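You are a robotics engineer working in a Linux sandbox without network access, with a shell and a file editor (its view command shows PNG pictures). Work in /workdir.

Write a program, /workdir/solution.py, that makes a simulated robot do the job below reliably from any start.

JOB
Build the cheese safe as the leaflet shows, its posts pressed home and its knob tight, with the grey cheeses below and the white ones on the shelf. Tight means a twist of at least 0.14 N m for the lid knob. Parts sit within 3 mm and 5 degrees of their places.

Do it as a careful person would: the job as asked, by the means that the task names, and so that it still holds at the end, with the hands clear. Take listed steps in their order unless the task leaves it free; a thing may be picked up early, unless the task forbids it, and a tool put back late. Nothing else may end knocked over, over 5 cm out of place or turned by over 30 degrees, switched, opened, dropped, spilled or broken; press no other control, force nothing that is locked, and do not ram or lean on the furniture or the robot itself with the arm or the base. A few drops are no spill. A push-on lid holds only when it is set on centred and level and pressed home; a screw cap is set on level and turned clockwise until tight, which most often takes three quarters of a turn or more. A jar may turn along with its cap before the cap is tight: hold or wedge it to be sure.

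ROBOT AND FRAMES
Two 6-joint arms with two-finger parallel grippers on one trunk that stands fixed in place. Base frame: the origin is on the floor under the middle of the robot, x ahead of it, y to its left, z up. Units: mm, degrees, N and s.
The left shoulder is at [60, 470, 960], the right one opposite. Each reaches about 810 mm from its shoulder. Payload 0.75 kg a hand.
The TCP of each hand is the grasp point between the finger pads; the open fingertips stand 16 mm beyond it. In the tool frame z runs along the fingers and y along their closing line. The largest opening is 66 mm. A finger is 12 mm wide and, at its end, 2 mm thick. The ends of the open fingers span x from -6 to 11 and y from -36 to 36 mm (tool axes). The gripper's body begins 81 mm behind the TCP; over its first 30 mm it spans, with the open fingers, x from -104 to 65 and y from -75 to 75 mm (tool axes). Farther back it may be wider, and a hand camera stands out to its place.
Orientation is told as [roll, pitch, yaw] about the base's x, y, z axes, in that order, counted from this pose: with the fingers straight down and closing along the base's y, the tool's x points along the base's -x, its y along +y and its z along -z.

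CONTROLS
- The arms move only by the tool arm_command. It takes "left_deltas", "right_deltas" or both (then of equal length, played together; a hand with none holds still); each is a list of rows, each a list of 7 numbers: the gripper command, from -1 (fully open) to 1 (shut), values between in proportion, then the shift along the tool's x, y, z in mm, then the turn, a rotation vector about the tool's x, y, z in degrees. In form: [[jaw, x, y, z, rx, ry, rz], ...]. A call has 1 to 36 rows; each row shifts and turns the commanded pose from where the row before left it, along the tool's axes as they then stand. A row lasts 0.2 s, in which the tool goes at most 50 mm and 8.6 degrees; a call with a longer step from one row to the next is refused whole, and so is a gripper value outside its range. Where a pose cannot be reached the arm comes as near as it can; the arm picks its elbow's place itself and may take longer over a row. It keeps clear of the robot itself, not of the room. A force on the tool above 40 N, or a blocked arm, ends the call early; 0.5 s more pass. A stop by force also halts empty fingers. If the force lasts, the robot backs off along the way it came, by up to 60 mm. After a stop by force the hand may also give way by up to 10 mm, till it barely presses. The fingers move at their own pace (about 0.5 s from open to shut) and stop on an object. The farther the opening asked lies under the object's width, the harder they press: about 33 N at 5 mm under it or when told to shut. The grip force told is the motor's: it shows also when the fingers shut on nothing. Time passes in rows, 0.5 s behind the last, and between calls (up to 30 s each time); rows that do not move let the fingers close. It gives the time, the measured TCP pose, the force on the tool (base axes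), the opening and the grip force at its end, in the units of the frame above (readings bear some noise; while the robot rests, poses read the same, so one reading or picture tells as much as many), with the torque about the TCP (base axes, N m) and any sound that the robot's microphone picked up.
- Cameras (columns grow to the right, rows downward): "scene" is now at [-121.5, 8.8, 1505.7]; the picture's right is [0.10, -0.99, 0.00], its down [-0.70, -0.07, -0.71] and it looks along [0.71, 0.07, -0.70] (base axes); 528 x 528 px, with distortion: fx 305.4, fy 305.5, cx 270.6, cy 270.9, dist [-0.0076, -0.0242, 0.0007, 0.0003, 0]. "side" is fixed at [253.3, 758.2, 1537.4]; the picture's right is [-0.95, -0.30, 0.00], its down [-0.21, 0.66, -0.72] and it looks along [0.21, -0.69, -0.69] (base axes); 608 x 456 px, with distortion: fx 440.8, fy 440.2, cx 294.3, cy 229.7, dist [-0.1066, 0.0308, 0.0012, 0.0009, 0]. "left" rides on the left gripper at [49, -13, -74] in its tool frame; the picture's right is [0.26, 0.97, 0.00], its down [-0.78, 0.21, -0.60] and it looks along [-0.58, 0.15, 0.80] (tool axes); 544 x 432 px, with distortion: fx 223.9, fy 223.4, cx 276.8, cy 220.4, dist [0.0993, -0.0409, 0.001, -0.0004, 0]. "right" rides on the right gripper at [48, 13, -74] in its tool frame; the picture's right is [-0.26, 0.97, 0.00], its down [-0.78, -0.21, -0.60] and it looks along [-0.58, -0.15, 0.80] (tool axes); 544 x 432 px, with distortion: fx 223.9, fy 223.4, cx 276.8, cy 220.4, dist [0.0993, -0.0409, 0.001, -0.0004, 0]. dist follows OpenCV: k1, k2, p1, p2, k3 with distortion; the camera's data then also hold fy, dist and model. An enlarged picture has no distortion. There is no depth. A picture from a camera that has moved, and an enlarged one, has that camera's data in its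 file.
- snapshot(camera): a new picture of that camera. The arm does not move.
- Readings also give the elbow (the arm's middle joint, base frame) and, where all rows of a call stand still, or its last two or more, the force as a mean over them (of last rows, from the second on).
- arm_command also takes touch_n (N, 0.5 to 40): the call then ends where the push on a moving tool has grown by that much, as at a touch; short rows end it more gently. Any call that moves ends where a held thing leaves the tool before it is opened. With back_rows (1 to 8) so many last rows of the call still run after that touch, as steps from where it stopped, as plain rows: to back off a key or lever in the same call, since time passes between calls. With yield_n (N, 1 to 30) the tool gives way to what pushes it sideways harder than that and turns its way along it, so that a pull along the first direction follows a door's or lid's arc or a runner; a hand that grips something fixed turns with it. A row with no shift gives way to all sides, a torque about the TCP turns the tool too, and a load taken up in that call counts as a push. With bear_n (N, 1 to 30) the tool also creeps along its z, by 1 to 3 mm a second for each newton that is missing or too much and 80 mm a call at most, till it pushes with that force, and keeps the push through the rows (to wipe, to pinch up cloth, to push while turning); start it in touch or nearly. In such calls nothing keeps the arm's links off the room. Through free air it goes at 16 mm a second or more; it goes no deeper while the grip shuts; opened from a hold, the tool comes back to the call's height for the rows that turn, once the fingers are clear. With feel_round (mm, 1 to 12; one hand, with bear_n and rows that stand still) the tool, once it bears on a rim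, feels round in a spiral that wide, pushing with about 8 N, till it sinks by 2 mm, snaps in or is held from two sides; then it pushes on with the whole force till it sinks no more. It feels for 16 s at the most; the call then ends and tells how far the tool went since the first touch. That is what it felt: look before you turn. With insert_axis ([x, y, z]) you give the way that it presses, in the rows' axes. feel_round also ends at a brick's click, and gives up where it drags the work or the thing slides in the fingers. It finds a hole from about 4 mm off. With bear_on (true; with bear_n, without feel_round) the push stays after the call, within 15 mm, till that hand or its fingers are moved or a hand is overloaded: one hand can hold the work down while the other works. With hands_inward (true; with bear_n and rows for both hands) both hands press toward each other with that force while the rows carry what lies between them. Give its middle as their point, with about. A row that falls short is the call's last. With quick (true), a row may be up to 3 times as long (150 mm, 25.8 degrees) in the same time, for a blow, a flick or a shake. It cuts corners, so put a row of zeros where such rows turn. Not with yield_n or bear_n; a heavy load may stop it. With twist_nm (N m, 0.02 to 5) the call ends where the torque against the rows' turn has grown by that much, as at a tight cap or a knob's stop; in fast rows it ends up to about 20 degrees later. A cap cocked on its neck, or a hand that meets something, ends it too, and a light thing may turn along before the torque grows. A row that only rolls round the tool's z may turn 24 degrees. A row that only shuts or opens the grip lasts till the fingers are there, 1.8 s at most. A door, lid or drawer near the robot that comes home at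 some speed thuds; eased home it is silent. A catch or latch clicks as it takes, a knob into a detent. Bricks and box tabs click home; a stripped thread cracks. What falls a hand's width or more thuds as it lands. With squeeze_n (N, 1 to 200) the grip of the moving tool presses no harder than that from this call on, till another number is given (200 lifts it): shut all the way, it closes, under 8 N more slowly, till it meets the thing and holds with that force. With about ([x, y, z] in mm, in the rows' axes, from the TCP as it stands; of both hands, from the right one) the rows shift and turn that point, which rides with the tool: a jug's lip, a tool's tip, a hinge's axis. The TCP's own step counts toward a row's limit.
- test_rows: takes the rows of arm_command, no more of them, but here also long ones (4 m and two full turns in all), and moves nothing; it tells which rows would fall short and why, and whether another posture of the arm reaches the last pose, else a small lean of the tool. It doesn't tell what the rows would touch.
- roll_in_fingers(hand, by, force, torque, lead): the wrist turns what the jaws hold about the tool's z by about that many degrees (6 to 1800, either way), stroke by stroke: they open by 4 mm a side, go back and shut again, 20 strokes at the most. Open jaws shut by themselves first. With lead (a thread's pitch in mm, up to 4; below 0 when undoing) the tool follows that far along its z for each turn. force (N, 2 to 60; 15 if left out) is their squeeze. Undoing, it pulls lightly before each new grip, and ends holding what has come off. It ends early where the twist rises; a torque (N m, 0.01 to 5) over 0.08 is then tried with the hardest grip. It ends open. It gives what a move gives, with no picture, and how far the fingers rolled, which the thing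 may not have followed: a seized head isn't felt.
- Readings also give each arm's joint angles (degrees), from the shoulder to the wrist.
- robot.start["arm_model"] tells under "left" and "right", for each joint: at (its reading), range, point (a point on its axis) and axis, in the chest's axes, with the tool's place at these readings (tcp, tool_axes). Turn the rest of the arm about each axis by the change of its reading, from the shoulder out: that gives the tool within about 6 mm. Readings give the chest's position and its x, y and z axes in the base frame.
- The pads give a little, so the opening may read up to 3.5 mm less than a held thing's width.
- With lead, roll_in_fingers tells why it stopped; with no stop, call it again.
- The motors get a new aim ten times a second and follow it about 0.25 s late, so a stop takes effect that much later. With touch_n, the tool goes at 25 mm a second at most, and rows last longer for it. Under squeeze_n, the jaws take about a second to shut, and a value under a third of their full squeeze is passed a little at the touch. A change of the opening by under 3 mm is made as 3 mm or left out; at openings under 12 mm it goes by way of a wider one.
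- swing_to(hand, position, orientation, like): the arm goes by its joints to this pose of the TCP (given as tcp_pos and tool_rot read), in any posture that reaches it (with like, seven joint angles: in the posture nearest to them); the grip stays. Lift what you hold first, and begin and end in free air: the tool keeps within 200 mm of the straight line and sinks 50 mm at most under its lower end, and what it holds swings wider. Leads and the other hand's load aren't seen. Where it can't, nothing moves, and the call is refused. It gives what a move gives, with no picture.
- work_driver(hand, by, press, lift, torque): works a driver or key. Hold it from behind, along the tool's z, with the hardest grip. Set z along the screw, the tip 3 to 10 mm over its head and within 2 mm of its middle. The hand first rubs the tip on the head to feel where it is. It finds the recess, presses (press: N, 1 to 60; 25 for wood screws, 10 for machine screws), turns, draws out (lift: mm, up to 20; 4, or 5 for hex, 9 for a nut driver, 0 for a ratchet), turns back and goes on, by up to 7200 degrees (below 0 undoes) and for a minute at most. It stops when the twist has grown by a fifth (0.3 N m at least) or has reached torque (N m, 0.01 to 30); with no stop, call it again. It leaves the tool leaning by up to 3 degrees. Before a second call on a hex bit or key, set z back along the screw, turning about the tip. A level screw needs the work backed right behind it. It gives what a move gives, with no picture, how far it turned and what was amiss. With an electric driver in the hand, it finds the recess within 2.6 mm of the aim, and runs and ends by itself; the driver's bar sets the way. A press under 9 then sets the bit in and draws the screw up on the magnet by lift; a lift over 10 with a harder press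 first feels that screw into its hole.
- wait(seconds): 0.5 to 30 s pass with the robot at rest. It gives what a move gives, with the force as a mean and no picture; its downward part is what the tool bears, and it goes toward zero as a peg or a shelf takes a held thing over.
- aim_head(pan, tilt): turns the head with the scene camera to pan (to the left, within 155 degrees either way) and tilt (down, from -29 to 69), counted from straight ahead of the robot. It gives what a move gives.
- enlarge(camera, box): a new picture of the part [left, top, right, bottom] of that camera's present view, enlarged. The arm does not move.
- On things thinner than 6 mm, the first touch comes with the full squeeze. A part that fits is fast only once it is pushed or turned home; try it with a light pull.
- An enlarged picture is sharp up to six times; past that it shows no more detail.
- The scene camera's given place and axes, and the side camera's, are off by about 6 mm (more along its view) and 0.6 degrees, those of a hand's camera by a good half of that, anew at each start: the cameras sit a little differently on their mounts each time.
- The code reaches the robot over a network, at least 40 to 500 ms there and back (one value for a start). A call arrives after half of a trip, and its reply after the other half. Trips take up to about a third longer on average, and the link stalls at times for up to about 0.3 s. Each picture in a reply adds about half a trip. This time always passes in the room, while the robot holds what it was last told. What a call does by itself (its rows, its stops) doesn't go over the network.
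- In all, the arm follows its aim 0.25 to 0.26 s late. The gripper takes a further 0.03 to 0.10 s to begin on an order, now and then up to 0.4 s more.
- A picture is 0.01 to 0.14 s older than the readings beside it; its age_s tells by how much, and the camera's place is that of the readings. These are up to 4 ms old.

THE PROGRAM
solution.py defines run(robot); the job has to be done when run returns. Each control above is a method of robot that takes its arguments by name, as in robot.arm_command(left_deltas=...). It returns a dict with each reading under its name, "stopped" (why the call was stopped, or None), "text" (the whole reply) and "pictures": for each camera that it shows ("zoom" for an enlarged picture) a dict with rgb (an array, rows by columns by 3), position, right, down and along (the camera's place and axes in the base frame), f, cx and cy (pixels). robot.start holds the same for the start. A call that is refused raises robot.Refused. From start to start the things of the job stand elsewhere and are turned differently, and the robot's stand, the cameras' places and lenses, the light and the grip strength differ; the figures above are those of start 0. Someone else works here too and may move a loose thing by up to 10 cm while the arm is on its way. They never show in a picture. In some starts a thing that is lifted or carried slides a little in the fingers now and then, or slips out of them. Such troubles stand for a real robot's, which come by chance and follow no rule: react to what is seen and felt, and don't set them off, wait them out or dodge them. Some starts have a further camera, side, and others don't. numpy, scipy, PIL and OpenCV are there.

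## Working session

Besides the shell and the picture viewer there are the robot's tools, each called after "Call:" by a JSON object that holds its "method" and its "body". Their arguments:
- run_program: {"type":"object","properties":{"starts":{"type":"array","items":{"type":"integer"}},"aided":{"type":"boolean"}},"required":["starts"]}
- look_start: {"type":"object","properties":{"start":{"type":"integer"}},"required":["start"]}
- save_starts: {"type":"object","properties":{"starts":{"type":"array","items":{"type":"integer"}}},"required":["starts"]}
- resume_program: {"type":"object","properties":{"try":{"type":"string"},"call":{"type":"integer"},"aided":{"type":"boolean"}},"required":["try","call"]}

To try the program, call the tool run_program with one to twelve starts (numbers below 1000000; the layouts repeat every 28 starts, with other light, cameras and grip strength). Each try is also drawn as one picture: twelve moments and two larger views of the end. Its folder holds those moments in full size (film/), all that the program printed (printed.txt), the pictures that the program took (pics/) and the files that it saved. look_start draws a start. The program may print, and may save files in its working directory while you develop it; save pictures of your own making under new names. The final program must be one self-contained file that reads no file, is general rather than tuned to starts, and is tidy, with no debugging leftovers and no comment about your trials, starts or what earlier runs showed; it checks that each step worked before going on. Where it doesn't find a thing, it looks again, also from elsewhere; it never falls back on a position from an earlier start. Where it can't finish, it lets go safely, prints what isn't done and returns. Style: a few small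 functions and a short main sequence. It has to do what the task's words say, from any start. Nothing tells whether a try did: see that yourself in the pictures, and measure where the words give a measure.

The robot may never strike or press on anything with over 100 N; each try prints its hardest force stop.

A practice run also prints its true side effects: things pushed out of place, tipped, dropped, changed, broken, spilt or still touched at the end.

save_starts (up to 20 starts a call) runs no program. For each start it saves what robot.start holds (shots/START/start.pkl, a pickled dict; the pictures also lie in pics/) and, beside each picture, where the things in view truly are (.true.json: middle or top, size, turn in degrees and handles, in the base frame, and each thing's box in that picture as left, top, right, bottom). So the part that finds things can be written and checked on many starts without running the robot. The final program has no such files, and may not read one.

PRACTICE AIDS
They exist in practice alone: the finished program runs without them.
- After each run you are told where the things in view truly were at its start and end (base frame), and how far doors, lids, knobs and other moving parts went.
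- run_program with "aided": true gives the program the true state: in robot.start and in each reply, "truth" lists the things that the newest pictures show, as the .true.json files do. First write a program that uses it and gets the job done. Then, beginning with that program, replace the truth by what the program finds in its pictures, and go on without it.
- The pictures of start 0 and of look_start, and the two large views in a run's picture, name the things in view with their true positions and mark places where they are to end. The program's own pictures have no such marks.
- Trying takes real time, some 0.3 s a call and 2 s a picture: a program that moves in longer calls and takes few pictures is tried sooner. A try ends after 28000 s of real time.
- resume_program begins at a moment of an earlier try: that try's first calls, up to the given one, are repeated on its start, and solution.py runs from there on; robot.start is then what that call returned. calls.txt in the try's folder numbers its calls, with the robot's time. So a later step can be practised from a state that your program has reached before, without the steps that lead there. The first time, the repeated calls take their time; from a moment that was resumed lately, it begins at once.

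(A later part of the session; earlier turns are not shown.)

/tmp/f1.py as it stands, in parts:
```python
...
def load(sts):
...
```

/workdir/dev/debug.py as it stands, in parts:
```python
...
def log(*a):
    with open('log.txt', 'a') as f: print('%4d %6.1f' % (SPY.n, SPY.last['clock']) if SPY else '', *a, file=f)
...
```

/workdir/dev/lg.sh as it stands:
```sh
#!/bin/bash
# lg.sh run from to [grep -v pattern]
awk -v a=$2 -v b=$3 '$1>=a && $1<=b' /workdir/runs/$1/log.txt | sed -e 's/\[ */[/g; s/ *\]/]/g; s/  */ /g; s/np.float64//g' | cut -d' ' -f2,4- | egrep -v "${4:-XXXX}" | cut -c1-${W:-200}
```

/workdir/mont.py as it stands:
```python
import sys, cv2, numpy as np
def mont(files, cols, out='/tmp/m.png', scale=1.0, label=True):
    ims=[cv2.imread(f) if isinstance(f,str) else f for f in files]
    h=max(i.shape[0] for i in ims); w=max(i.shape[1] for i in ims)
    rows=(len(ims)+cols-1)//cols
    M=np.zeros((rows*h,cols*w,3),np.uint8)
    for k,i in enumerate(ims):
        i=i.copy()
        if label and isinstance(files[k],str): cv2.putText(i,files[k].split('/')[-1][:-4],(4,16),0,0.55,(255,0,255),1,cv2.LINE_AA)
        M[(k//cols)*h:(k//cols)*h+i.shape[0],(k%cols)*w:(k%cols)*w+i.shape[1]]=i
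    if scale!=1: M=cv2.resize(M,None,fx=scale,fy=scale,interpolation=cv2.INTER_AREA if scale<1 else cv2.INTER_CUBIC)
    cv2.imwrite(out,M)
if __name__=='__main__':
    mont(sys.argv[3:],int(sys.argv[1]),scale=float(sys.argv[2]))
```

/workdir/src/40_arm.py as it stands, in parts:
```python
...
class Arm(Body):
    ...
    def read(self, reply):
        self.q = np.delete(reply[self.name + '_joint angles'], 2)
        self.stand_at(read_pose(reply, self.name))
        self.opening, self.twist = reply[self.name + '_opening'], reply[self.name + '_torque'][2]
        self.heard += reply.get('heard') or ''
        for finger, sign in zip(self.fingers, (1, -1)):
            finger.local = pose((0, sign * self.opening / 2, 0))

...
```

```bash
cd /workdir; grep -n "STEP 15" runs/024_start57/log.txt; W=230 dev/lg.sh 024_start57 1015 1075 "  fit \['[lr]221'\] base|sync" | cut -c1-230 | head -70
```

```text
1533:1009 1975.4 STEP 15 lid
2005.5 arm_command None ['stops so far: 2'] None
2005.5 r 3 at [454.2 -188.5 832.4] err [-0.7 0.45 0.03] [0.2 0.23 -0.4] F [-1.8 -1.1 0.3] op 26.4 
2005.5 ['r221'] base:25/0.76 lid:11/0.27 post:5/0.40 post:35/0.97 end p:14/0.93 | | chi 2
2005.5 ['r221'] lid:10/1.00 | lid(7.1,0.0) | chi 13
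2008.2 arm_command None ['stops so far: 2'] None
2008.2 r 3 at [460.2 -166.8 819.5] err [1.53 1.34 2.55] [0.38 -0.08 0.04] F [-1.6 -0.7 3.4] op 26.4 
2009.4 arm_command None ['stops so far: 2'] None
2009.4 r 1 at [460.7 -166. 819.3] err [2.02 2.12 2.4] [0.65 -0.21 -0.34] F [1.7 0.8 6.] op 26.4 
2010.6 arm_command None ['stops so far: 2'] None
2010.6 r 1 at [459.6 -167.5 819.2] err [0.9 0.62 2.28] [0.28 -0.2 -0.37] F [2.2 0.8 -0.4] op 26.4 
2011.9 arm_command None ['stops so far: 2'] None
2011.9 r 1 at [459.6 -166.2 819.7] err [0.94 1.98 2.73] [0.53 -0.05 -0.08] F [-2.6 0.2 3.4] op 26.4 
2011.9 ['r221'] base:20/0.80 lid:12/0.75 post:38/0.97 end p:20/0.90 | hand(0.6,0.1) lid(0.6,0.0) | chi 2
2014.3 arm_command None ['stops so far: 2'] None
2016.0 arm_command None ['stops so far: 2'] None
2016.0 r 3 at [457.1 -168.7 836.8] err [-3.14 -2.45 -6.84] [-0.51 0.6 -0.14] F [2.2 1.5 -6.2] op 6.4 {'push': (0, 0, 0), 'free': False}
2017.2 arm_command None ['stops so far: 2'] None
2017.2 r 1 at [459.7 -166.8 842.7] err [-0.55 -0.5 -0.94] [0.12 0.12 0.02] F [0.9 -0.4 -6.3] op 6.4 {'push': (0, 0, 4), 'free': False}
2017.2 ['r221'] post:28/0.75 post:11/0.45 post:7/1.00 long :7/0.43 end p:4/0.00 | | chi 0
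2017.2 ['s1300'] | | chi 0
2017.2 ['r221', 's1300'] lid:156/0.95 | hand(1.1,0.0) lid(5.8,2.3) | chi 14
2017.2 put_in
2020.1 swing_to None ['stops so far: 2'] None
2020.1 r told jump [-1.76 -2.36 1.13 0.18 -0.19 -0.16]
2028.7 arm_command None ['stops so far: 2'] None
2030.0 arm_command None ['stops so far: 2'] None
2030.0 r 37 at [485.6 94.1 991.1] err [-3.29 -0.03 -12.92] [-0.97 0.88 0.09] F [-4.3 -5.4 -4.1] op 6.4 
2031.2 swing_to None ['stops so far: 2'] None
2031.2 l told jump [-0.05 0.08 0.02 0.04 0.1 0.09]
2039.2 arm_command None ['stops so far: 2'] None
2041.9 arm_command None ['stops so far: 2'] None
2041.9 l 22 at [399.8 251.1 1134.4] err [-1.58 -0.25 0.68] [-0.07 0.12 0.16] F [2. 0. 1.4] op 65.8 
2041.9 line_up
2041.9 ['r221'] | | chi 0
2041.9 ['s1218'] base:85/0.92 post:78/0.83 post:101/0.80 post:12/0.58 long :71/0.77 end p:21/0.86 | | chi 1
2041.9 ['l376'] base:32/0.97 shelf:17/0.53 post:61/0.82 post:6/0.50 post:28/0.39 long :9/0.67 long :4/1.00 end p:35/0.66 white:4/1.00 knob:5/0.00 | | chi 0
2041.9 ['l376'] base:32/0.97 shelf:18/0.56 post:62/0.82 long :9/0.67 end p:35/0.74 | | chi 0
2041.9 ['r221', 's1218', 'l376'] lid:281/0.87 | hand(1.2,0.2) hand(4.2,0.2) lid(2.1,1.6) | chi 14
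2046.4 arm_command None ['stops so far: 2'] None
2046.4 r 1 at [488.9 94.4 990.4] err [-0.97 -0.53 -7.99] [-0.89 0.84 -0.16] F [4.3 4.5 -0.9] op 4.6 
2047.6 arm_command None ['stops so far: 2'] None
2047.6 r 1 at [491.7 92.3 990.4] err [1.87 -2.65 -7.91] [-0.66 0.71 -0.08] F [2.5 2.2 -3.8] op 4.6 
2048.8 arm_command None ['stops so far: 2'] None
2048.8 r 1 at [491.9 93.1 993.3] err [2.05 -1.78 -5.1] [-0.47 0.42 -0.32] F [0.1 1. -4.1] op 4.6 
2050.1 arm_command None ['stops so far: 2'] None
2050.1 r 1 at [490.6 92.9 990.6] err [0.78 -2. -7.71] [-0.71 0.61 -0.22] F [1.6 2.1 -4.7] op 4.6 
2050.1 ['r221'] | | chi 0
2050.1 ['s1218'] base:85/0.93 post:79/0.91 post:111/0.80 post:20/0.50 long :65/0.60 end p:39/0.90 | | chi 1
2050.1 ['l376'] base:34/0.97 shelf:21/0.38 post:60/0.83 post:5/0.20 post:30/0.53 long :14/0.71 long :10/0.60 end p:32/0.69 white:6/0.67 knob:5/0.00 | | chi 1
2050.1 ['r221', 's1218', 'l376'] lid:272/0.90 | hand(0.7,0.1) lid(2.2,4.1) | chi 24
2050.1 None () [-2.75 -2.89 1.85 -1.48 4.58 1.13]
2050.1 in base [-26.7 -38. 142.] tilt 2 yaw 1.0 | believed [-23.4 -37.4 148.8] | base [515.0, 130.0, 805.0] -92.0 [515.1 129.5 825.6]
2054.2 swing_to None ['stops so far: 2'] None
2054.2 r told jump [-0.13 -0.34 0.2 0.13 -0.07 -0.14]
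2055.7 arm_command None ['stops so far: 2'] None
2055.7 r 2 at [489.6 94.6 998.4] err [-0.16 -0.41 -5.55] [-0.47 0.52 0.02] F [4.2 5.1 -3.2] op 4.6 
2056.9 swing_to None ['stops so far: 2'] None
2056.9 l told jump [0.05 0.05 0.07 -0. -0. -0.]
2065.0 arm_command None ['stops so far: 2'] None
2072.4 arm_command None ['stops so far: 2'] None
2072.4 l 41 at [387.4 156.5 1125.6] err [0.04 0.95 -2.25] [0.43 0.39 0.09] F [-2.6 2.6 -1.] op 65.8 
2072.4 line_up
2072.4 ['r221'] | | chi 0
2072.4 ['s1218'] base:86/0.92 post:84/0.87 post:105/0.83 long :73/0.64 end p:17/0.88 | | chi 1
2072.4 ['l366'] base:4/0.75 post:6/0.00 post:41/0.68 long :4/0.00 end p:33/0.88 | | chi 0
2072.4 ['r221', 's1218', 'l366'] lid:259/0.91 | hand(3.4,0.2) lid(0.4,0.9) | chi 9
2076.9 arm_command None ['stops so far: 2'] None
2076.9 r 1 at [490.3 94.7 990.9] err [0.73 -0.53 -3.44] [-0.05 0.17 -0.09] F [0.7 0.1 0.] op 4.6 
2078.3 arm_command None ['stops so far: 2'] None
2078.3 r 1 at [489.7 94.6 995.1] err [0.19 -0.64 0.73] [-0.1 0.26 -0.07] F [2.1 3.2 -4.2] op 4.6 
```

```bash
cd /workdir; python3 dev/lp.py 024 lid | cut -c1-330; python3 dev/lp.py 023 lid | cut -c1-300; W=200 dev/lg.sh 024_start57 1009 1016 "  fit \['[lr]221'\] xbase|sync|stops so" | cut -c1-230 | head -20
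```

```text
57 1009 r> g-6 t52 r0 h60 s0: z-7/op6.4 z-1/op6.4 [0.95 0.0] PUT N(-2.8,-2.9,2;-1.5) N(-4.2,-0.4,1;-0.9) ! in the fingers  PUT ! in the fingers  PUT ! in the fingers  PUT ! in the fingers  PUT ! in the fingers  !he measured one  !is out of reach 
57 1090 l g-0 t20 r180 h89 s0: !ot where it was  !is out of reach  !is out of reach 
57 1118 l g1 t20 r180 h100 s0: !ot where it was 
59 998 r g-9 t44 r180 h73 s0: z-4/op6.7 [0.96 0.4] PUT N(-1.1,-0.7,5;-0.4) T(-1.3,2.2,3;1.2) T(-0.5,1.4,0;0.0) T(-0.9,0.4,0;-0.4) LEFT True
61 928 r g-9 t44 r180 h69 s0: z-5/op7.0 [0.96 0.2] PUT N(-1.0,0.4,11;0.3) T(2.4,0.0,-0;-0.5) T(0.4,0.9,3;0.3) LEFT True
62 1017 r g-8 t36 r180 h60 s0: z-4/op7.0 [0.98 0.7] PUT N(-0.2,-1.4,11;0.1) T(-0.1,-0.1,-0;-0.1) LEFT True
66 847 r g-9 t44 r180 h55 s0: z-3/op6.9 [0.90 1.8] PUT N(0.6,-0.8,13;-0.1) T(0.5,-1.0,1;-0.2) T(0.8,-1.2,1;-0.2) T(-0.3,-0.8,1;-0.3) LEFT True
75 1080 l g-2 t36 r0 h-59 s0: z-14/op6.9 z-5/op6.9 [0.95 1.4] PUT N(0.3,-0.3,10;0.1) T(-0.1,-0.5,-0;0.3) LEFT True
76 824 r g-9 t44 r180 h63 s0: z-2/op6.8 [0.96 0.2] PUT N(-0.9,-0.9,5;-0.6) T(1.7,-2.9,1;-0.1) T(2.6,0.8,0;-0.2) T(0.9,-0.3,1;-0.4) LEFT True
28 961 r g-6 t52 r0 h56 s0: PUT N(1.1,0.2,9;-0.1) T(0.3,0.4,1;-0.3) T(-2.5,-1.7,2;0.3) T(0.9,0.6,1;-0.4) LEFT True
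33 857 r g-9 t44 r180 h69 s0: PUT N(-0.1,-1.6,3;-0.2) T(-0.1,-1.2,0;-0.2) LEFT False
33 893 l g2 t60 r180 h-12 s0: PUT N(0.2,0.3,12;-0.0) T(3.8,-0.0,1;-1.0) T(3.0,0.5,1;-0.8) T(3.5,-0.1,3;-0.4) LEFT True
34 1169 l g8 t44 r180 h-60 s0: !ot where it was 
34 1188 l g8 t44 r180 h-59 s0: !ot where it was 
34 1202 l g8 t44 r180 h-60 s0: !ot where it was 
34 1219 l g8 t44 r180 h-60 s0: !ot where it was 
34 1236 l g8 t44 r180 h-60 s0: !ot where it was 
34 1252 l g8 t44 r180 h-60 s0: !ot where it was 
34 1268 l g8 t44 r180 h-60 s0: !ot where it was 
40 722 r g-5 t52 r0 h56 s0: !een in the hand  PUT N(-0.5,-0.2,9;0.3) T(1.1,-1.5,-2;-0.5) T(1.3,-1.1,-2;-0.8) T(1.1,-0.9,-2;-0.7) LEFT True
46 839 r> g-6 t52 r0 h59 s0: !een in the hand  PUT N(-0.3,0.2,2;-0.2) T(-0.4,-0.2,2;-1.1) F(-1.1,0.6,4;0.6) N(-0.7,-0.3,3;0.1) T(-2.3,0.4,3;0.2) T(-2.1,-0.3,3;-0.0) T(-0.9,0.6,3;0.3) LEFT True
46 961 l g6 t20 r180 h-81 s0: PUT N(0.5,-0.8,11;-0.0) T(1.1,-0.1,-1;0.1) LEFT True
47 711 l g-3 t44 r0 h-59 s0: !ot where it was 
47 732 l g-10 t50 r180 h-20 s0: PUT !is no clear way  PUT !is no clear way  PUT N(-0.1,0.2,19;0.0) T(-2.9,0.3,4;-0.0) T(-0.9,1.8,-0;1.3) T(-0.0,0.5,1;0.8) LEFT True
47 804 l g-5 t44 r180 h-61 s0: PUT !is no clear way  PUT !is no clear way  PUT N(-1.2,-0.1,17;-0.2) T(-1.9,-0.6,1;-0.2) T(0.8,-0.3,-0;0.8) T(0.1,3.5,1;0.6) T(-0.6,3.3,-0;0.8) LEFT False
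47 869 l g-3 t44 r0 h-61 s0: !een in the hand  PUT N(0.9,-0.2,12;-0.1) T(0.6,0.3,2;0.6) T(0.3,1.4,2;0.6) T(0.7,1.3,2;0.5) LEFT False
47 928 l g-0 t19 r180 h-0 s0: PUT N(-0.4,0.7,12;-0.3) T(-0.3,0.1,2;0.1) LEFT True
48 812 l g4 t28 r180 h-29 s0: !ot where it was 
48 831 l g3 t28 r180 h-20 s0: !ot where it was 
48 847 l g4 t28 r180 h-27 s0: !ot where it was 
48 862 l g3 t28 r180 h-17 s0: !ot where it was 
48 879 l g3 t28 r180 h-18 s0: !ot where it was 
48 896 l g3 t28 r180 h-19 s0: !ot where it was 
48 913 l g3 t28 r180 h-18 s0: !ot where it was 
1975.4 ['r221'] base:13/0.85 lid:20/0.85 shelf:93/0.69 post:52/0.83 post:21/0.57 post:68/0.74 post:33/0.73 long :53/0.87 long :93/0.90 end p:68/0.84 end p:50/0.82 white:22/0.91 white:19/0.95 grey :5/0
1975.4 ['s1709'] base:129/0.94 shelf:137/0.60 post:167/0.91 post:182/0.88 post:81/0.84 post:36/0.97 long :220/0.89 long :126/0.97 end p:78/0.83 end p:79/0.89 white:38/0.84 white:40/0.82 | long (1.6,0.
1975.4 ['l573'] base:75/0.97 lid:86/0.43 shelf:182/0.61 post:101/0.79 post:147/0.88 post:27/0.74 post:16/0.75 long :188/0.89 long :118/0.96 end p:76/0.76 end p:37/0.73 white:23/0.65 white:37/0.73 | | 
1975.4 ['l573'] base:75/0.97 shelf:181/0.60 post:101/0.78 post:145/0.89 post:27/0.70 post:16/0.75 long :174/0.89 long :118/0.96 end p:73/0.71 end p:37/0.73 white:23/0.61 white:37/0.73 | | chi 1
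1975.4 long panel [-0.09 -0.28 -0.19 0.2 0.13 0.11] sits True
1975.4 in base [-65. -1.3 64.] tilt 0 yaw 0.0 | believed [-64.9 -0.5 63.8] | base [515.0, 130.0, 805.0] -92.0 [515. 129.1 825.7]
1975.4 offs [-0.67 -0.01 0.13 1.49 0.65 0.17] [2.01 -0.38 0.6 -3.88 -2.44 -1.72] cam [-2.89 2.13 -2.85 0.13 0.11 -0.09] [-0.07 0.76 1. -0.01 0.4 0.48] eye [4.54 0.9 -2.26 0.11 -0.3 -0.24] table 783.9
1975.4 14 call 1009
1975.4 15 lid
1975.4 choose
1975.4 lid right RELAY cost 4.1 grip [-3.41 -5.91 33.14] tilt 52 roll 0 head 60 58 spare 241 38 slide 0
1986.0 l told jump [-1.26 1.81 -0.37 -0.14 0.1 0.02]
1993.8 l 17 at [410.1 688.6 1132.2] err [-0.58 -0.55 -2.94] [-0.11 0.18 -0.24] F [-1.2 -1.7 -1.6] op 65.8 
1993.8 grasp
1995.0 r told jump [0.05 -0.03 -0.12 -0.1 0.08 -0.03]
2002.7 r 33 at [445.4 -204.6 850.6] err [0.54 1.53 2.73] [0.32 0.12 -0.22] F [2.3 0.6 -1.7] op 26.4 
2002.7 ['r221'] base:25/0.68 lid:98/0.76 post:8/0.75 post:5/0.60 post:29/0.97 end p:12/0.67 knob:5/0.00 | hand(3.3,1.3) | chi 11
2005.5 r 3 at [454.2 -188.5 832.4] err [-0.7 0.45 0.03] [0.2 0.23 -0.4] F [-1.8 -1.1 0.3] op 26.4 
2005.5 ['r221'] base:25/0.76 lid:11/0.27 post:5/0.40 post:35/0.97 end p:14/0.93 | | chi 2
2005.5 ['r221'] lid:10/1.00 | lid(7.1,0.0) | chi 13
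```

```bash
cd /workdir; python3 mont.py 3 0.5 runs/024_start57/ov/10{16,21,25,26,31}.jpg 2>&1 | tail -1; ls runs/024_start57/ov | awk -F. '$1>1008 && $1<1070' | tr '\n' ' '
```

```text
AttributeError: 'NoneType' object has no attribute 'shape'
1009.jpg 1014.jpg 1016.jpg 1021.jpg 1025.jpg 1026.jpg 1033.jpg 1034.jpg 1035.jpg 1040.jpg 1041.jpg 1042.jpg 1048.jpg 1049.jpg 1050.jpg 1055.jpg 1056.jpg 1057.jpg 
```

```bash
cd /workdir; python3 mont.py 3 0.5 runs/024_start57/ov/10{14,16,21,25,26,35}.jpg
```

```text
(no output)
```

View /tmp/m.png

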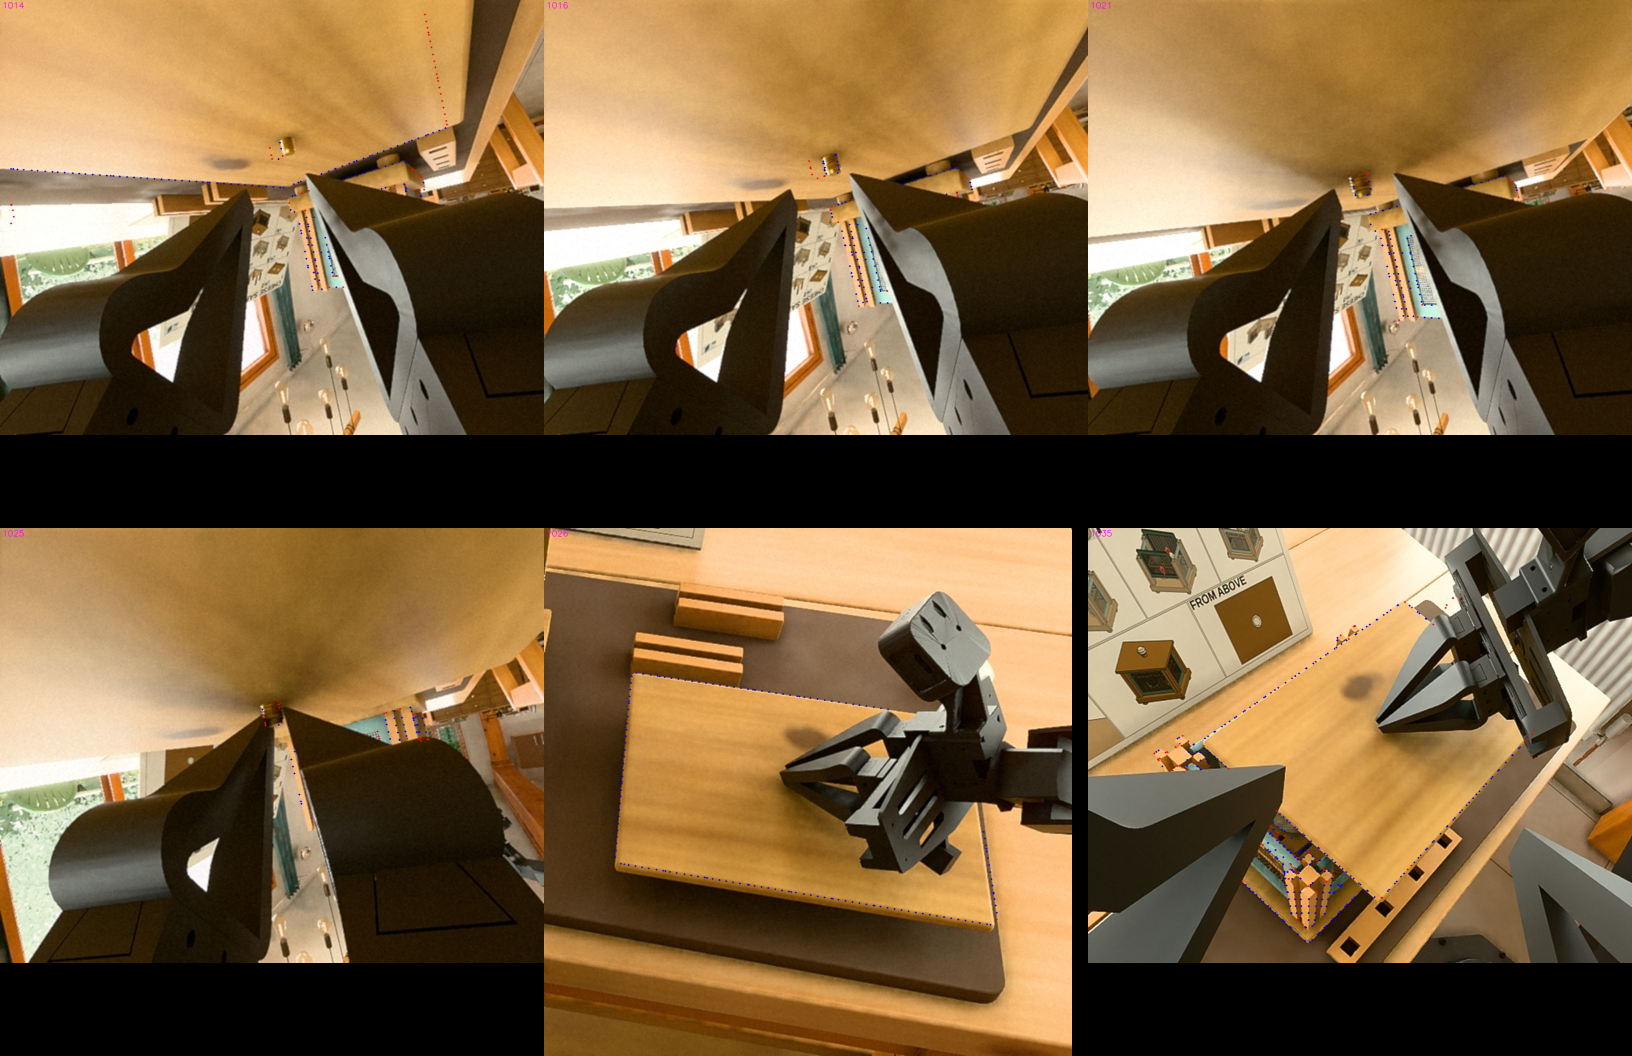

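```bash
cd /workdir; cat > dev/moved.py <<'E'
# lists things that were displaced on the table without being held: python3 dev/moved.py 024
import pickle,glob,sys,numpy as np,re
for d in sorted(glob.glob(f'/workdir/runs/{sys.argv[1]}_start*')):
    known=[];out=[]
    for f in sorted(glob.glob(d+'/views/*.pkl')):
        v=pickle.load(open(f,'rb')); n=int(f[-8:-4])
        held=[nm for nm,T,p in v['bodies'] if p=='hand' and nm!='finger']
        for t in v['truth'] or []:
            c=np.array(t['centre']); same=[k for k in known if k[0]==t['name']]
            if t['foot_top_z'][0]>787 or 'post' in t['name']: continue
            ds=[np.linalg.norm(k[1]-c) for k in same]
            if ds and min(ds)<5: continue
            if n>25 and not ('base' in t['name']) and not any(h.split()[0] in t['name'] and h.split()[-1] in t['name'] for h in held): out.append('%d:%s %.0fmm t%d'%(n,t['name'][:11] if 'safe' not in t['name'] else 'lid',min(ds or [0]),t['tilt']))
            known.append((t['name'],c))
    L=open(d+'/log.txt').read()
    tr=[(l.split()[0],l.split('TROUBLE')[1].split('@')[0].strip()[4:34]) for l in L.split('\n') if 'TROUBLE' in l]
    print(d[-11:],out,'|',[f'{a} {b}' for a,b in tr[:4]])
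E
python3 dev/moved.py 024; python3 dev/moved.py 023
```

```text
024_start57 ['690:white goat  97mm t0', '924:lid 12mm t0', '924:lid knob 14mm t0', '954:long panel 31mm t0'] | ['674 ped in row 5 (left hand): the ', '690 white cheese is not where it w', '771 long panel is not where it was', '788 long panel is not where it was']
024_start59 [] | ['1220 knob does not go in']
024_start61 ['585:slatted she 69mm t0'] | ['585 shelf is not where it was', '861 long panel is not where it was']
024_start62 [] | []
024_start66 ['317:grey goat c 30mm t0', '322:grey goat c 18mm t95', '336:grey goat c 9mm t85'] | ['323 grey cheese is not where it wa']
024_start74 [] | ['178 post is not seen in the hand', '930 ped in row 9 (right hand): the', '936 ped in row 8 (right hand): the', '941 long panel has slid too far in']
024_start75 ['836:white goat  67mm t0'] | ['836 white cheese is not where it w', '908 long panel is not where it was', '993 long panel is not where it was']
024_start76 [] | ['967 knob is not where it was', '1002 knob is nowhere to be seen', '1032 knob is nowhere to be seen', '1062 knob is nowhere to be seen']
024_start78 ['661:slatted she 68mm t0'] | ['661 shelf is not where it was', '974 long panel has slid too far in', '976 long panel has slid too far in', '978 long panel has slid too far in']
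024_start82 [] | ['799 long panel has slid too far in', '801 long panel has slid too far in', '803 long panel has slid too far in', '805 long panel has slid too far in']
023_start28 [] | []
023_start29 ['647:grey goat c 270mm t180', '647:grey goat c 109mm t180', '654:long panel 255mm t85'] | ['600 ped in row 3 (left hand): the ', '625 long panel is not where it was', '647 long panel is not where it was', '673 long panel is nowhere to be se']
023_start33 [] | []
023_start34 ['307:white goat  31mm t0'] | ['844 ped in row 5 (right hand): the', '848 ped in row 8 (right hand): the', '910 long panel is not seen in the ', '917 long panel is not seen in the ']
023_start37 [] | []
023_start38 ['573:white goat  12mm t0'] | ['566 ped in row 10 (left hand): the', '574 white cheese is out of reach', '574 white cheese is out of reach', '574 white cheese is out of reach']
023_start40 [] | ['733 lid is not seen in the hand']
023_start46 ['293:grey goat c 52mm t0'] | ['293 grey cheese is not where it wa', '852 lid is not seen in the hand']
023_start47 ['235:grey goat c 68mm t0'] | ['668 ped in row 7 (right hand): the', '724 lid is not where it was', '746 e is no clear way', '748 e is no clear way']
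023_start48 ['641:white goat  70mm t0'] | ['641 white cheese is not where it w', '823 lid is not where it was', '839 lid is not where it was', '855 lid is not where it was']
023_start50 [] | ['313 arm fell short', '318 arm fell short', '365 grey cheese does not go in', '425 grey cheese does not go in']
023_start54 [] | ['261 arm fell short', '385 grey cheese does not go in', '387 e is no clear way', '389 e is no clear way']
```

```bash
cd /workdir; grep -n "STEP 16" runs/024_start76/log.txt; W=210 dev/lg.sh 024_start76 925 968 "sync|stops so|  fit .*post" | cut -c1-210 | head -70
```

```text
1287: 893 1483.2 STEP 16 knob
925 fit ['r221'] lid:143/0.94 | | chi 1
925 fit ['s1806'] lid:135/0.90 post:29/0.97 post:42/0.90 long :63/0.98 | | chi 1
925 fit ['l571'] lid:120/0.83 post:25/0.76 | hand(0.6,0.1) | chi 3
925 fit ['r221', 's1806', 'l571'] knob:93/0.84 | knob(0.6,1.3) | chi 2
926 move r 1 at [510.5 25.1 1003.6] err [0.45 -0.03 -2.25] [0.25 0.11 -0.15] F [-3. -4.7 -1.5] op 32.8 
927 move r 1 at [510.9 24.3 1005.] err [0.82 -0.85 -0.93] [-0.18 0.1 -0.31] F [-2.9 -4.5 -1.5] op 32.8 
928 move r 1 at [510. 24.7 1011.7] err [-0.08 -0.47 5.77] [0.19 -0.26 0.02] F [4.9 5.7 0.4] op 32.8 
929 move r 1 at [508.3 25.3 998.3] err [-1.76 0.14 -7.57] [-0.38 0.45 0.02] F [-3.9 -5.4 -0.3] op 32.8 
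932 fit ['r221'] lid:133/0.97 | | chi 1
932 fit ['s1806'] lid:117/0.86 post:28/0.86 post:44/0.91 long :59/0.90 | | chi 0
932 fit ['l571'] lid:114/0.89 post:27/0.74 | | chi 1
932 fit ['r221', 's1806', 'l571'] knob:97/0.71 | hand(0.6,0.2) knob(0.7,1.4) | chi 3
932 fit ['r221', 's1806', 'l571'] knob:96/0.74 | knob(1.1,2.7) | chi 2
932 fit ['r221', 's1806', 'l571'] knob:99/0.75 | knob(0.9,1.8) | chi 2
933 move r 1 at [510.1 24.6 1011.] err [0.04 -0.44 5.14] [0.26 -0.44 0.28] F [4.1 5.1 0.7] op 32.8 
934 move r 1 at [510.4 25.8 1007.3] err [0.39 0.7 1.37] [0.27 -0.45 0.] F [-2.1 -2.5 -1.4] op 32.8 
935 move r 1 at [510. 26.2 1004.3] err [0.03 1.16 -1.55] [-0.04 -0.05 0.02] F [-2.2 -2.6 -1.4] op 32.8 
936 move r 1 at [509.1 25.4 1008.1] err [-0.92 0.3 2.22] [-0.1 0.04 0.29] F [3.9 4.8 -0.1] op 32.8 
939 fit ['r221'] lid:140/0.95 | | chi 1
939 fit ['s1806'] lid:130/0.90 post:29/0.90 post:43/0.93 long :63/0.95 | | chi 0
939 fit ['l571'] lid:120/0.80 post:26/0.77 | | chi 2
939 fit ['r221', 's1806', 'l571'] knob:92/0.84 | knob(0.3,0.7) | chi 1
940 move r 1 at [508.3 26.3 1007.9] err [-1.48 1.37 1.94] [-0.09 0.1 0.1] F [2.7 5.4 0.3] op 32.8 
941 move r 1 at [511. 23.7 1008.7] err [1.24 -1.28 2.74] [0.14 -0. -0.15] F [3.6 4.9 0.1] op 32.8 
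942 move r 1 at [510.8 23.5 1002.7] err [1.07 -1.46 -3.29] [-0.17 0.07 0.18] F [0.4 1. 0.1] op 32.8 
943 move r 1 at [509.8 24.1 1003.8] err [0.08 -0.84 -2.13] [-0.36 -0.17 -0.09] F [-2. -4.1 -1.5] op 32.8 
946 fit ['r221'] lid:140/0.95 | | chi 1
946 fit ['s1806'] lid:127/0.87 post:29/0.86 post:44/0.89 long :60/0.95 | | chi 0
946 fit ['l571'] lid:119/0.79 post:25/0.76 | | chi 2
946 fit ['r221', 's1806', 'l571'] knob:93/0.82 | knob(0.2,0.5) | chi 1
947 move r 1 at [509.5 25.7 1006.4] err [-0.13 0.68 0.45] [-0. 0.06 -0.07] F [-0.6 -2.1 -0.7] op 32.8 
948 move r 1 at [508.9 24.9 1007.6] err [-0.73 -0.13 1.64] [0.13 0.13 -0.03] F [4.1 5.2 0.7] op 32.8 
949 move r 1 at [509.2 24.6 1002.6] err [-0.46 -0.42 -3.39] [-0.22 0.3 0.18] F [-1.7 -1.9 -0.4] op 32.8 
950 move r 1 at [510.3 24. 1007.5] err [0.6 -1.01 1.56] [-0.13 -0.01 -0.21] F [0.2 0.4 -2.1] op 32.8 
950 REL None () [-0.77 -1.02 12.55 -0.07 0.11 -0.21]
950 TRUE in base [1. -4. 176.] tilt 1 yaw 34.0 | believed [0.5 -1.2 172.6] | base [516.0, 28.0, 805.0] -90.0 [513.1 27.3 824.7]
950 > sink
951 move r 3 at [509.6 24.7 997.6] err [-0.06 -0.28 3.64] [0.25 -0.24 0.11] F [-1.9 -3.3 3.6] op 32.8 {'free': False}
954 fit ['r221'] lid:133/0.98 | | chi 0
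954 fit ['s1806'] lid:113/0.88 post:55/0.76 post:56/0.93 long :63/0.97 | | chi 0
954 fit ['l571'] lid:131/0.83 post:34/0.76 end p:6/0.67 | | chi 4
954 fit ['r221', 's1806', 'l571'] knob:85/0.88 | knob(0.5,1.2) | chi 1
954 REL True ((-1.0),) [-1.36 -2.01 2.85 0.41 0.72 -0.01]
954 TRUE in base [1. -4. 166.] tilt 1 yaw 34.0 | believed [1. -2.2 163.] | base [516.0, 28.0, 805.0] -90.0 [513.1 27.4 824.7]
954 > sink
955 move r 2 at [510.4 25.1 997.9] err [0.9 0.2 3.68] [-0.03 -0.42 -0.01] F [4.5 3.9 1.6] op 32.8 {'free': False}
958 fit ['r221'] lid:126/0.97 | | chi 1
958 fit ['s1806'] lid:113/0.89 post:55/0.71 post:58/0.91 long :60/0.97 | | chi 0
958 fit ['l571'] lid:131/0.87 post:40/0.78 end p:6/0.67 | | chi 2
958 fit ['r221', 's1806', 'l571'] knob:83/0.88 | | chi 1
958 REL True ((-1.0),) [-0.15 -2.57 2.83 -0.19 -0.31 0.26]
958 TRUE in base [1. -3. 166.] tilt 1 yaw 35.0 | believed [1.6 -1.7 163.1] | base [516.0, 28.0, 805.0] -90.0 [513. 27.5 824.8]
958 > sink
959 move r 1 at [510.2 25.3 997.8] err [1.05 0.46 3.33] [0.28 -0.56 0.09] F [0.5 0.7 5.2] op 32.8 {'free': False}
962 fit ['r221'] lid:129/0.96 | | chi 1
962 fit ['s1806'] lid:112/0.89 post:53/0.72 post:58/0.93 long :61/0.93 | | chi 0
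962 fit ['l571'] lid:129/0.90 post:41/0.78 end p:34/0.94 | | chi 2
962 fit ['r221', 's1806', 'l571'] knob:85/0.87 | knob(0.4,0.3) | chi 1
962 REL True ((-1.0),) [-0.23 -2.48 3.08 -0.14 -0.66 0.12]
962 TRUE in base [1. -3. 166.] tilt 1 yaw 34.0 | believed [1.3 -1.8 163.5] | base [516.0, 28.0, 805.0] -90.0 [513. 27.5 824.7]
962 > leave
964 move r 5 at [480.9 8. 1036.] err [2.11 -0.45 2.61] [0.2 -0.62 0.08] F [3. 4.1 0.1] op 43.7 {'free': False}
967 fit ['r221'] lid:131/0.96 knob:32/0.12 | hand(0.7,0.2) knob(1.7,0.4) | chi 5
967 fit ['r221'] lid:129/0.95 | hand(0.7,0.2) | chi 3
967 fit ['s1808'] lid:120/0.93 post:50/0.84 post:56/0.93 long :67/0.99 knob:11/0.27 | base(0.6,0.1) | chi 2
967 fit ['l571'] lid:155/0.92 post:31/0.84 end p:21/0.90 knob:49/0.14 | | chi 4
967 fit ['l571'] lid:155/0.93 post:32/0.81 end p:31/0.94 | | chi 5
967 fit ['r221', 's1808', 'l571'] knob:87/0.18 | knob(3.4,0.5) | chi 3
967 fit ['r221', 's1808', 'l571'] knob:92/0.14 | knob(6.3,1.1) | chi 1
967 TROUBLE the knob is not where it was @ miss<look<leave<mount
```

```bash
cd /workdir; for s in 024_start59 024_start61 024_start62 024_start66 024_start75 024_start76 023_start28 023_start33 023_start40 023_start46; do echo == $s; awk '/STEP 16/,/STEP 17/' runs/$s/log.txt | egrep "PLAN|TRUE|REL |LEFT|TROUB" | sed -e 's/\[ */[/g; s/ *\]/]/g; s/  */ /g; s/np.float64//g' | awk '/REL /{r=$4" "$5" "$6" "$7" "$8; next} /LEFT/{r="LEFT "$5" "$6" "$7" "$NF; next} /TRUE/{print $1, r, "| T",$6,$7,$8,"t"$10,"B",$15,$16,$17; next} {print}' | cut -c1-140 | head -14; done
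```

```text
== 024_start59
1068 1845.2 PLAN knob right final cost 1.6 grip [-3.17 -3.78 25.79] tilt 44 roll 180 head 52 30 spare 149 25 slide 0
1125 None () [-2.45 -0.5 7.86 | T [-4. 5. 170.] t1 B [-2.9 0.7 167.4]
1145 False ((-1.0),) [0.66 0.38 3.89 | T [-1. 1. 165.] t0 B [0.1 0.4 163.4]
1177 None () [-1.31 1.69 12.25 | T [-3. 4. 174.] t1 B [-1.3 2.4 171.8]
1198 None () [-1.66 0.1 9.98 | T [-4. 2. 171.] t1 B [-2. 1.1 169.5]
1218 False ((-1.0),) [0.23 2.33 4.94 | T [-1. 4. 166.] t2 B [0.7 2.5 164.4]
1220 2066.4 TROUBLE the knob does not go in @ put_in<mount<_run_code
1254 None () [0.54 -0.77 9.64 | T [-2. 4. 172.] t2 B [-0.6 -0.7 169.1]
1274 True ((-1.0),) [1.3 0.43 0.24 | T [1. 2. 162.] t5 B [0.9 -0.2 159.7]
1278 True ((-1.0),) [1.38 0.58 0.45 | T [1. 2. 162.] t5 B [0.7 -0.1 160.]
1283 LEFT [-0.13 0.31 -0.36 True | T [0. 2. 161.] t0 B [-0.8 0.5 159.2]
== 024_start61
 995 1649.7 PLAN knob right final cost 1.3 grip [-2.47 -4.28 25.79] tilt 44 roll 180 head 59 30 spare 128 37 slide 0
1046 None () [0.43 0.08 12.19 | T [2. 0. 173.] t2 B [0.9 0.7 171.5]
1066 True ((-1.0),) [0.54 0.5 0.31 | T [1. 1. 162.] t4 B [1.3 1.1 159.7]
1071 LEFT [-0.21 -0.07 -0.41 True | T [0. 1. 161.] t0 B [-0. 0.9 159.]
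== 024_start62
1063 2106.8 PLAN knob right final cost 1.0 grip [-3.78 3.17 25.79] tilt 44 roll 180 head -39 69 spare 166 58 slide 0
1100 None () [-1.28 0.52 9.74 | T [0. -1. 171.] t1 B [-0. -0.7 169.4]
1104 True ((-1.0),) [-0.76 0.3 -0.58 | T [-1. -0. 161.] t0 B [-0.1 -0.3 159.1]
1109 LEFT [-0.04 0.01 -0.72 True | T [-1. -0. 161.] t0 B [-0.3 0.4 159.]
== 024_start66
 929 1729.9 PLAN knob right final cost 1.4 grip [-4.64 1.69 25.79] tilt 44 roll 180 head -21 31 spare 145 30 slide 0
983 None () [-0.14 0.86 9.8 | T [-3. -1.9 171.] t2 B [0.1 0.1 170.5]
987 True ((-1.0),) [-0.89 -0. -0.06 | T [-2. -2. 161.] t0 B [-0.1 -1.1 160.6]
992 LEFT [-0.96 0.69 -0.3 True | T [-2. -1. 161.] t0 B [-0.6 -0.8 160.3]
== 024_start75
1122 2117.0 PLAN knob right RELAY cost 1.1 grip [-4.86 0.86 25.79] tilt 44 roll 180 head -10 30 spare 119 88 slide 0
1169 None () [-1.39 -1.42 3.26 | T [-127. -58.2 -2.] t2 B [-4.2 -61.9 37.3]
1173 True ((-1.0),) [0.39 2.32 -2.2 | T [-127. -57.2 -7.] t3 B [-5.3 -58.2 31.8]
1177 True ((-1.0),) [-0.41 3.2 0.65 | T [-128. -56.2 -4.] t2 B [-6.2 -57.5 34.6]
1181 True ((-1.0),) [-0.16 3.74 -1.98 | T [-128. -56.2 -7.] t3 B [-6.8 -57.4 32.]
1186 LEFT [-0.06 2.85 -3.74 False | T [-128. -56.2 -9.] t0 B [-6.2 -57.6 30.3]
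1186 2229.5 PLAN knob left final cost 0.9 grip [-3.83 3.21 25.1] tilt 53 roll 180 head -1 -81 spare 178 105 slide 0
1242 None () [-0.02 -0.21 9.48 | T [-0.9 -3. 172.] t1 B [0.2 -1.1 168.8]
1246 True ((-1.0),) [1.33 -1.3 3.27 | T [-0.9 -3. 165.] t4 B [0.5 -3.3 162.6]
1250 True ((-1.0),) [1.15 -1.18 3.27 | T [-0.9 -3. 165.] t2 B [0.2 -2.8 162.7]
1254 True ((-1.0),) [1.04 -0.77 3.14 | T [-0.9 -3. 165.] t2 B [0.3 -2.4 162.6]
1259 LEFT [0.26 -0.02 -0.31 True | T [-1. -1. 161.] t0 B [0.1 -1.2 159.2]
== 024_start76
 893 1483.2 PLAN knob right final cost 1.2 grip [-4.28 2.47 25.79] tilt 44 roll 180 head -28 30 spare 148 38 slide 0
950 None () [-0.77 -1.02 12.55 | T [1. -4. 176.] t1 B [0.5 -1.2 172.6]
954 True ((-1.0),) [-1.36 -2.01 2.85 | T [1. -4. 166.] t1 B [1. -2.2 163.]
958 True ((-1.0),) [-0.15 -2.57 2.83 | T [1. -3. 166.] t1 B [1.6 -1.7 163.1]
962 True ((-1.0),) [-0.23 -2.48 3.08 | T [1. -3. 166.] t1 B [1.3 -1.8 163.5]
 967 1592.7 TROUBLE the knob is not where it was @ miss<look<leave<mount
1002 1706.9 TROUBLE the knob is nowhere to be seen @ relocate<recover<_run_code<_run_module_as_main
1032 1794.8 TROUBLE the knob is nowhere to be seen @ relocate<recover<_run_code<_run_module_as_main
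1062 1883.6 TROUBLE the knob is nowhere to be seen @ relocate<recover<_run_code<_run_module_as_main
1092 1970.4 TROUBLE the knob is nowhere to be seen @ relocate<recover<_run_code<_run_module_as_main
1122 2058.1 TROUBLE the knob is nowhere to be seen @ relocate<recover<_run_code<_run_module_as_main
1152 2145.0 TROUBLE the knob is nowhere to be seen @ relocate<recover<_run_code<_run_module_as_main
1182 2232.0 TROUBLE the knob is nowhere to be seen @ relocate<recover<_run_code<_run_module_as_main
1212 2319.2 TROUBLE the knob is nowhere to be seen @ relocate<recover<_run_code<_run_module_as_main
== 023_start28
1032 1536.6 PLAN knob right final cost 2.7 grip [-0.65 -1.13 29.83] tilt 52 roll 0 head 60 51 spare 142 22 slide 0
1073 None () [-1.82 -0.57 13.83 | T [0. 0. 174.] t3 B [1.6 1.3 174.]
1077 True ((-1.0),) [-1.58 -1.54 0.62 | T [0. 0. 161.] t0 B [1.3 0.7 160.8]
1081 True ((-1.0),) [-1.17 -2.34 0.23 | T [-0.9 -2. 161.] t0 B [1.1 -0.7 160.5]
1085 True ((-1.0),) [-1.62 -3.13 0.22 | T [-0.9 -2. 161.] t0 B [0.8 -1. 160.6]
1090 LEFT [-1.42 -2.01 -1.2 False | T [-0.9 -2. 161.] t0 B [0.6 -0.7 159.3]
1090 1619.6 PLAN knob left final cost 0.8 grip [-4.89 -0.86 24.4] tilt 59 roll 180 head -1 -2 spare 109 107 slide 0
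1135 None () [-0.13 -0.69 11.03 | T [-0.1 2. 174.] t3 B [2.4 0.8 171.7]
1139 True ((-1.0),) [0.35 1.14 1.99 | T [0.9 2. 165.] t3 B [2.9 2.5 162.6]
1143 True ((-1.0),) [-0.56 1.16 0.56 | T [-0.1 2. 163.] t3 B [1.8 2.6 161.3]
1148 LEFT [-0.76 0.11 -0.96 True | T [-1.1 2. 161.] t0 B [1. 1.5 159.8]
== 023_start33
 959 1525.3 PLAN knob right final cost 1.2 grip [-4.64 1.69 25.79] tilt 44 roll 180 head -21 30 spare 145 38 slide 0
978 None () [-0.56 0.65 12.9 | T [-1. -1. 174.] t0 B [-0. -0.7 171.9]
982 True ((-1.0),) [-0.11 0.03 0.26 | T [0. 0. 161.] t0 B [1. -0.9 159.2]
987 LEFT [-0.12 -0.12 0.33 True | T [0. 0. 161.] t0 B [1.2 -0.9 159.4]
== 023_start40
 780 1417.7 PLAN knob right final cost 2.5 grip [-0.84 -1. 29.83] tilt 52 roll 0 head 50 51 spare 165 24 slide 0
812 None () [0.71 -0.7 11.87 | T [-1. -2. 172.] t2 B [1.4 -1. 170.4]
816 True ((-1.0),) [-0.82 0.66 1.68 | T [-3. -1.9 162.] t5 B [-0.4 -0.1 160.2]
821 LEFT [-0.28 0.2 -0.32 True | T [-2. -1. 161.] t0 B [0.2 -0.3 158.2]
== 023_start46
1005 1630.8 PLAN knob left final cost 3.9 grip [-1. 0.84 29.83] tilt 52 roll 0 head -41 9 spare 33 108 slide 0
1041 None () [0.83 -0.7 7.67 | T [-0. 1. 169.] t1 B [0.9 0.6 167.2]
1045 True ((-1.0),) [0.82 0.56 -0.33 | T [-0. 1. 161.] t0 B [-0.1 0.6 159.3]
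1050 LEFT [0.14 -0.02 -0.34 True | T [-0. 1. 161.] t0 B [0.2 0.2 159.3]
```

```bash
cd /workdir; grep -rl "feel_round" --include=*.py --include=*.txt --include=*.md . | head; grep -rh "feel_round" --include=calls.txt runs | head -5 | cut -c1-400; ls runs | tr '\n' ' '; ls dev old
```

```text
003_start0 004_start0 005_start0 006_start0 007_start0 008_start0 008_start1 008_start2 008_start22 008_start3 008_start6 009_start0 009_start1 010_start1 011_start0 012_start0 013_start0 014_start0 015_start2 016_start0 016_start1 016_start2 016_start22 016_start3 016_start4 016_start6 016_start7 017_start0 017_start1 017_start2 017_start22 017_start3 017_start4 017_start6 017_start7 018_start3 019_start3 020_start3 021_start3 022_start33 023_start28 023_start29 023_start33 023_start34 023_start37 023_start38 023_start40 023_start46 023_start47 023_start48 023_start50 023_start54 024_start57 024_start59 024_start61 024_start62 024_start66 024_start74 024_start75 024_start76 024_start78 024_start82 dev:
bp.py
ck.py
cmp.py
debug.py
ed.py
ex.py
exp.py
feas.py
geo.py
l.py
lg.sh
lint.py
lp.py
moved.py
off.py
picks.py
plans.py
plot.py
reloc.py
shapefit.py
sim.py
slips.py
sum.py
t.py
vis.py
world.py

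old:
20_shapes_param.py
dev1
src1
src_016
src_021
src_023
src_024
```

```bash
cd /workdir; python3 mont.py 3 0.5 runs/024_start76/ov/09{48,49,50,60,61,62}.jpg 2>/dev/null || ls runs/024_start76/ov | awk -F. '$1>940 && $1<970' | tr '\n' ' '
```

```text
0944.jpg 0945.jpg 0946.jpg 0952.jpg 0953.jpg 0954.jpg 0956.jpg 0957.jpg 0958.jpg 0960.jpg 0961.jpg 0962.jpg 0965.jpg 0966.jpg 0967.jpg 
```

```bash
cd /workdir; python3 - <<'E'
import cv2,numpy as np
o=[]
for n in (944,945,946,960,961,962):
    im=cv2.imread(f'/workdir/runs/024_start76/ov/{n:04d}.jpg'); h,w=im.shape[:2]
    o.append(im[h//2-260:h//2+260,w//2-270:w//2+270])
cv2.imwrite('/tmp/m.png',np.vstack([np.hstack(o[:3]),np.hstack(o[3:])]))
E
```

```text
(no output)
```

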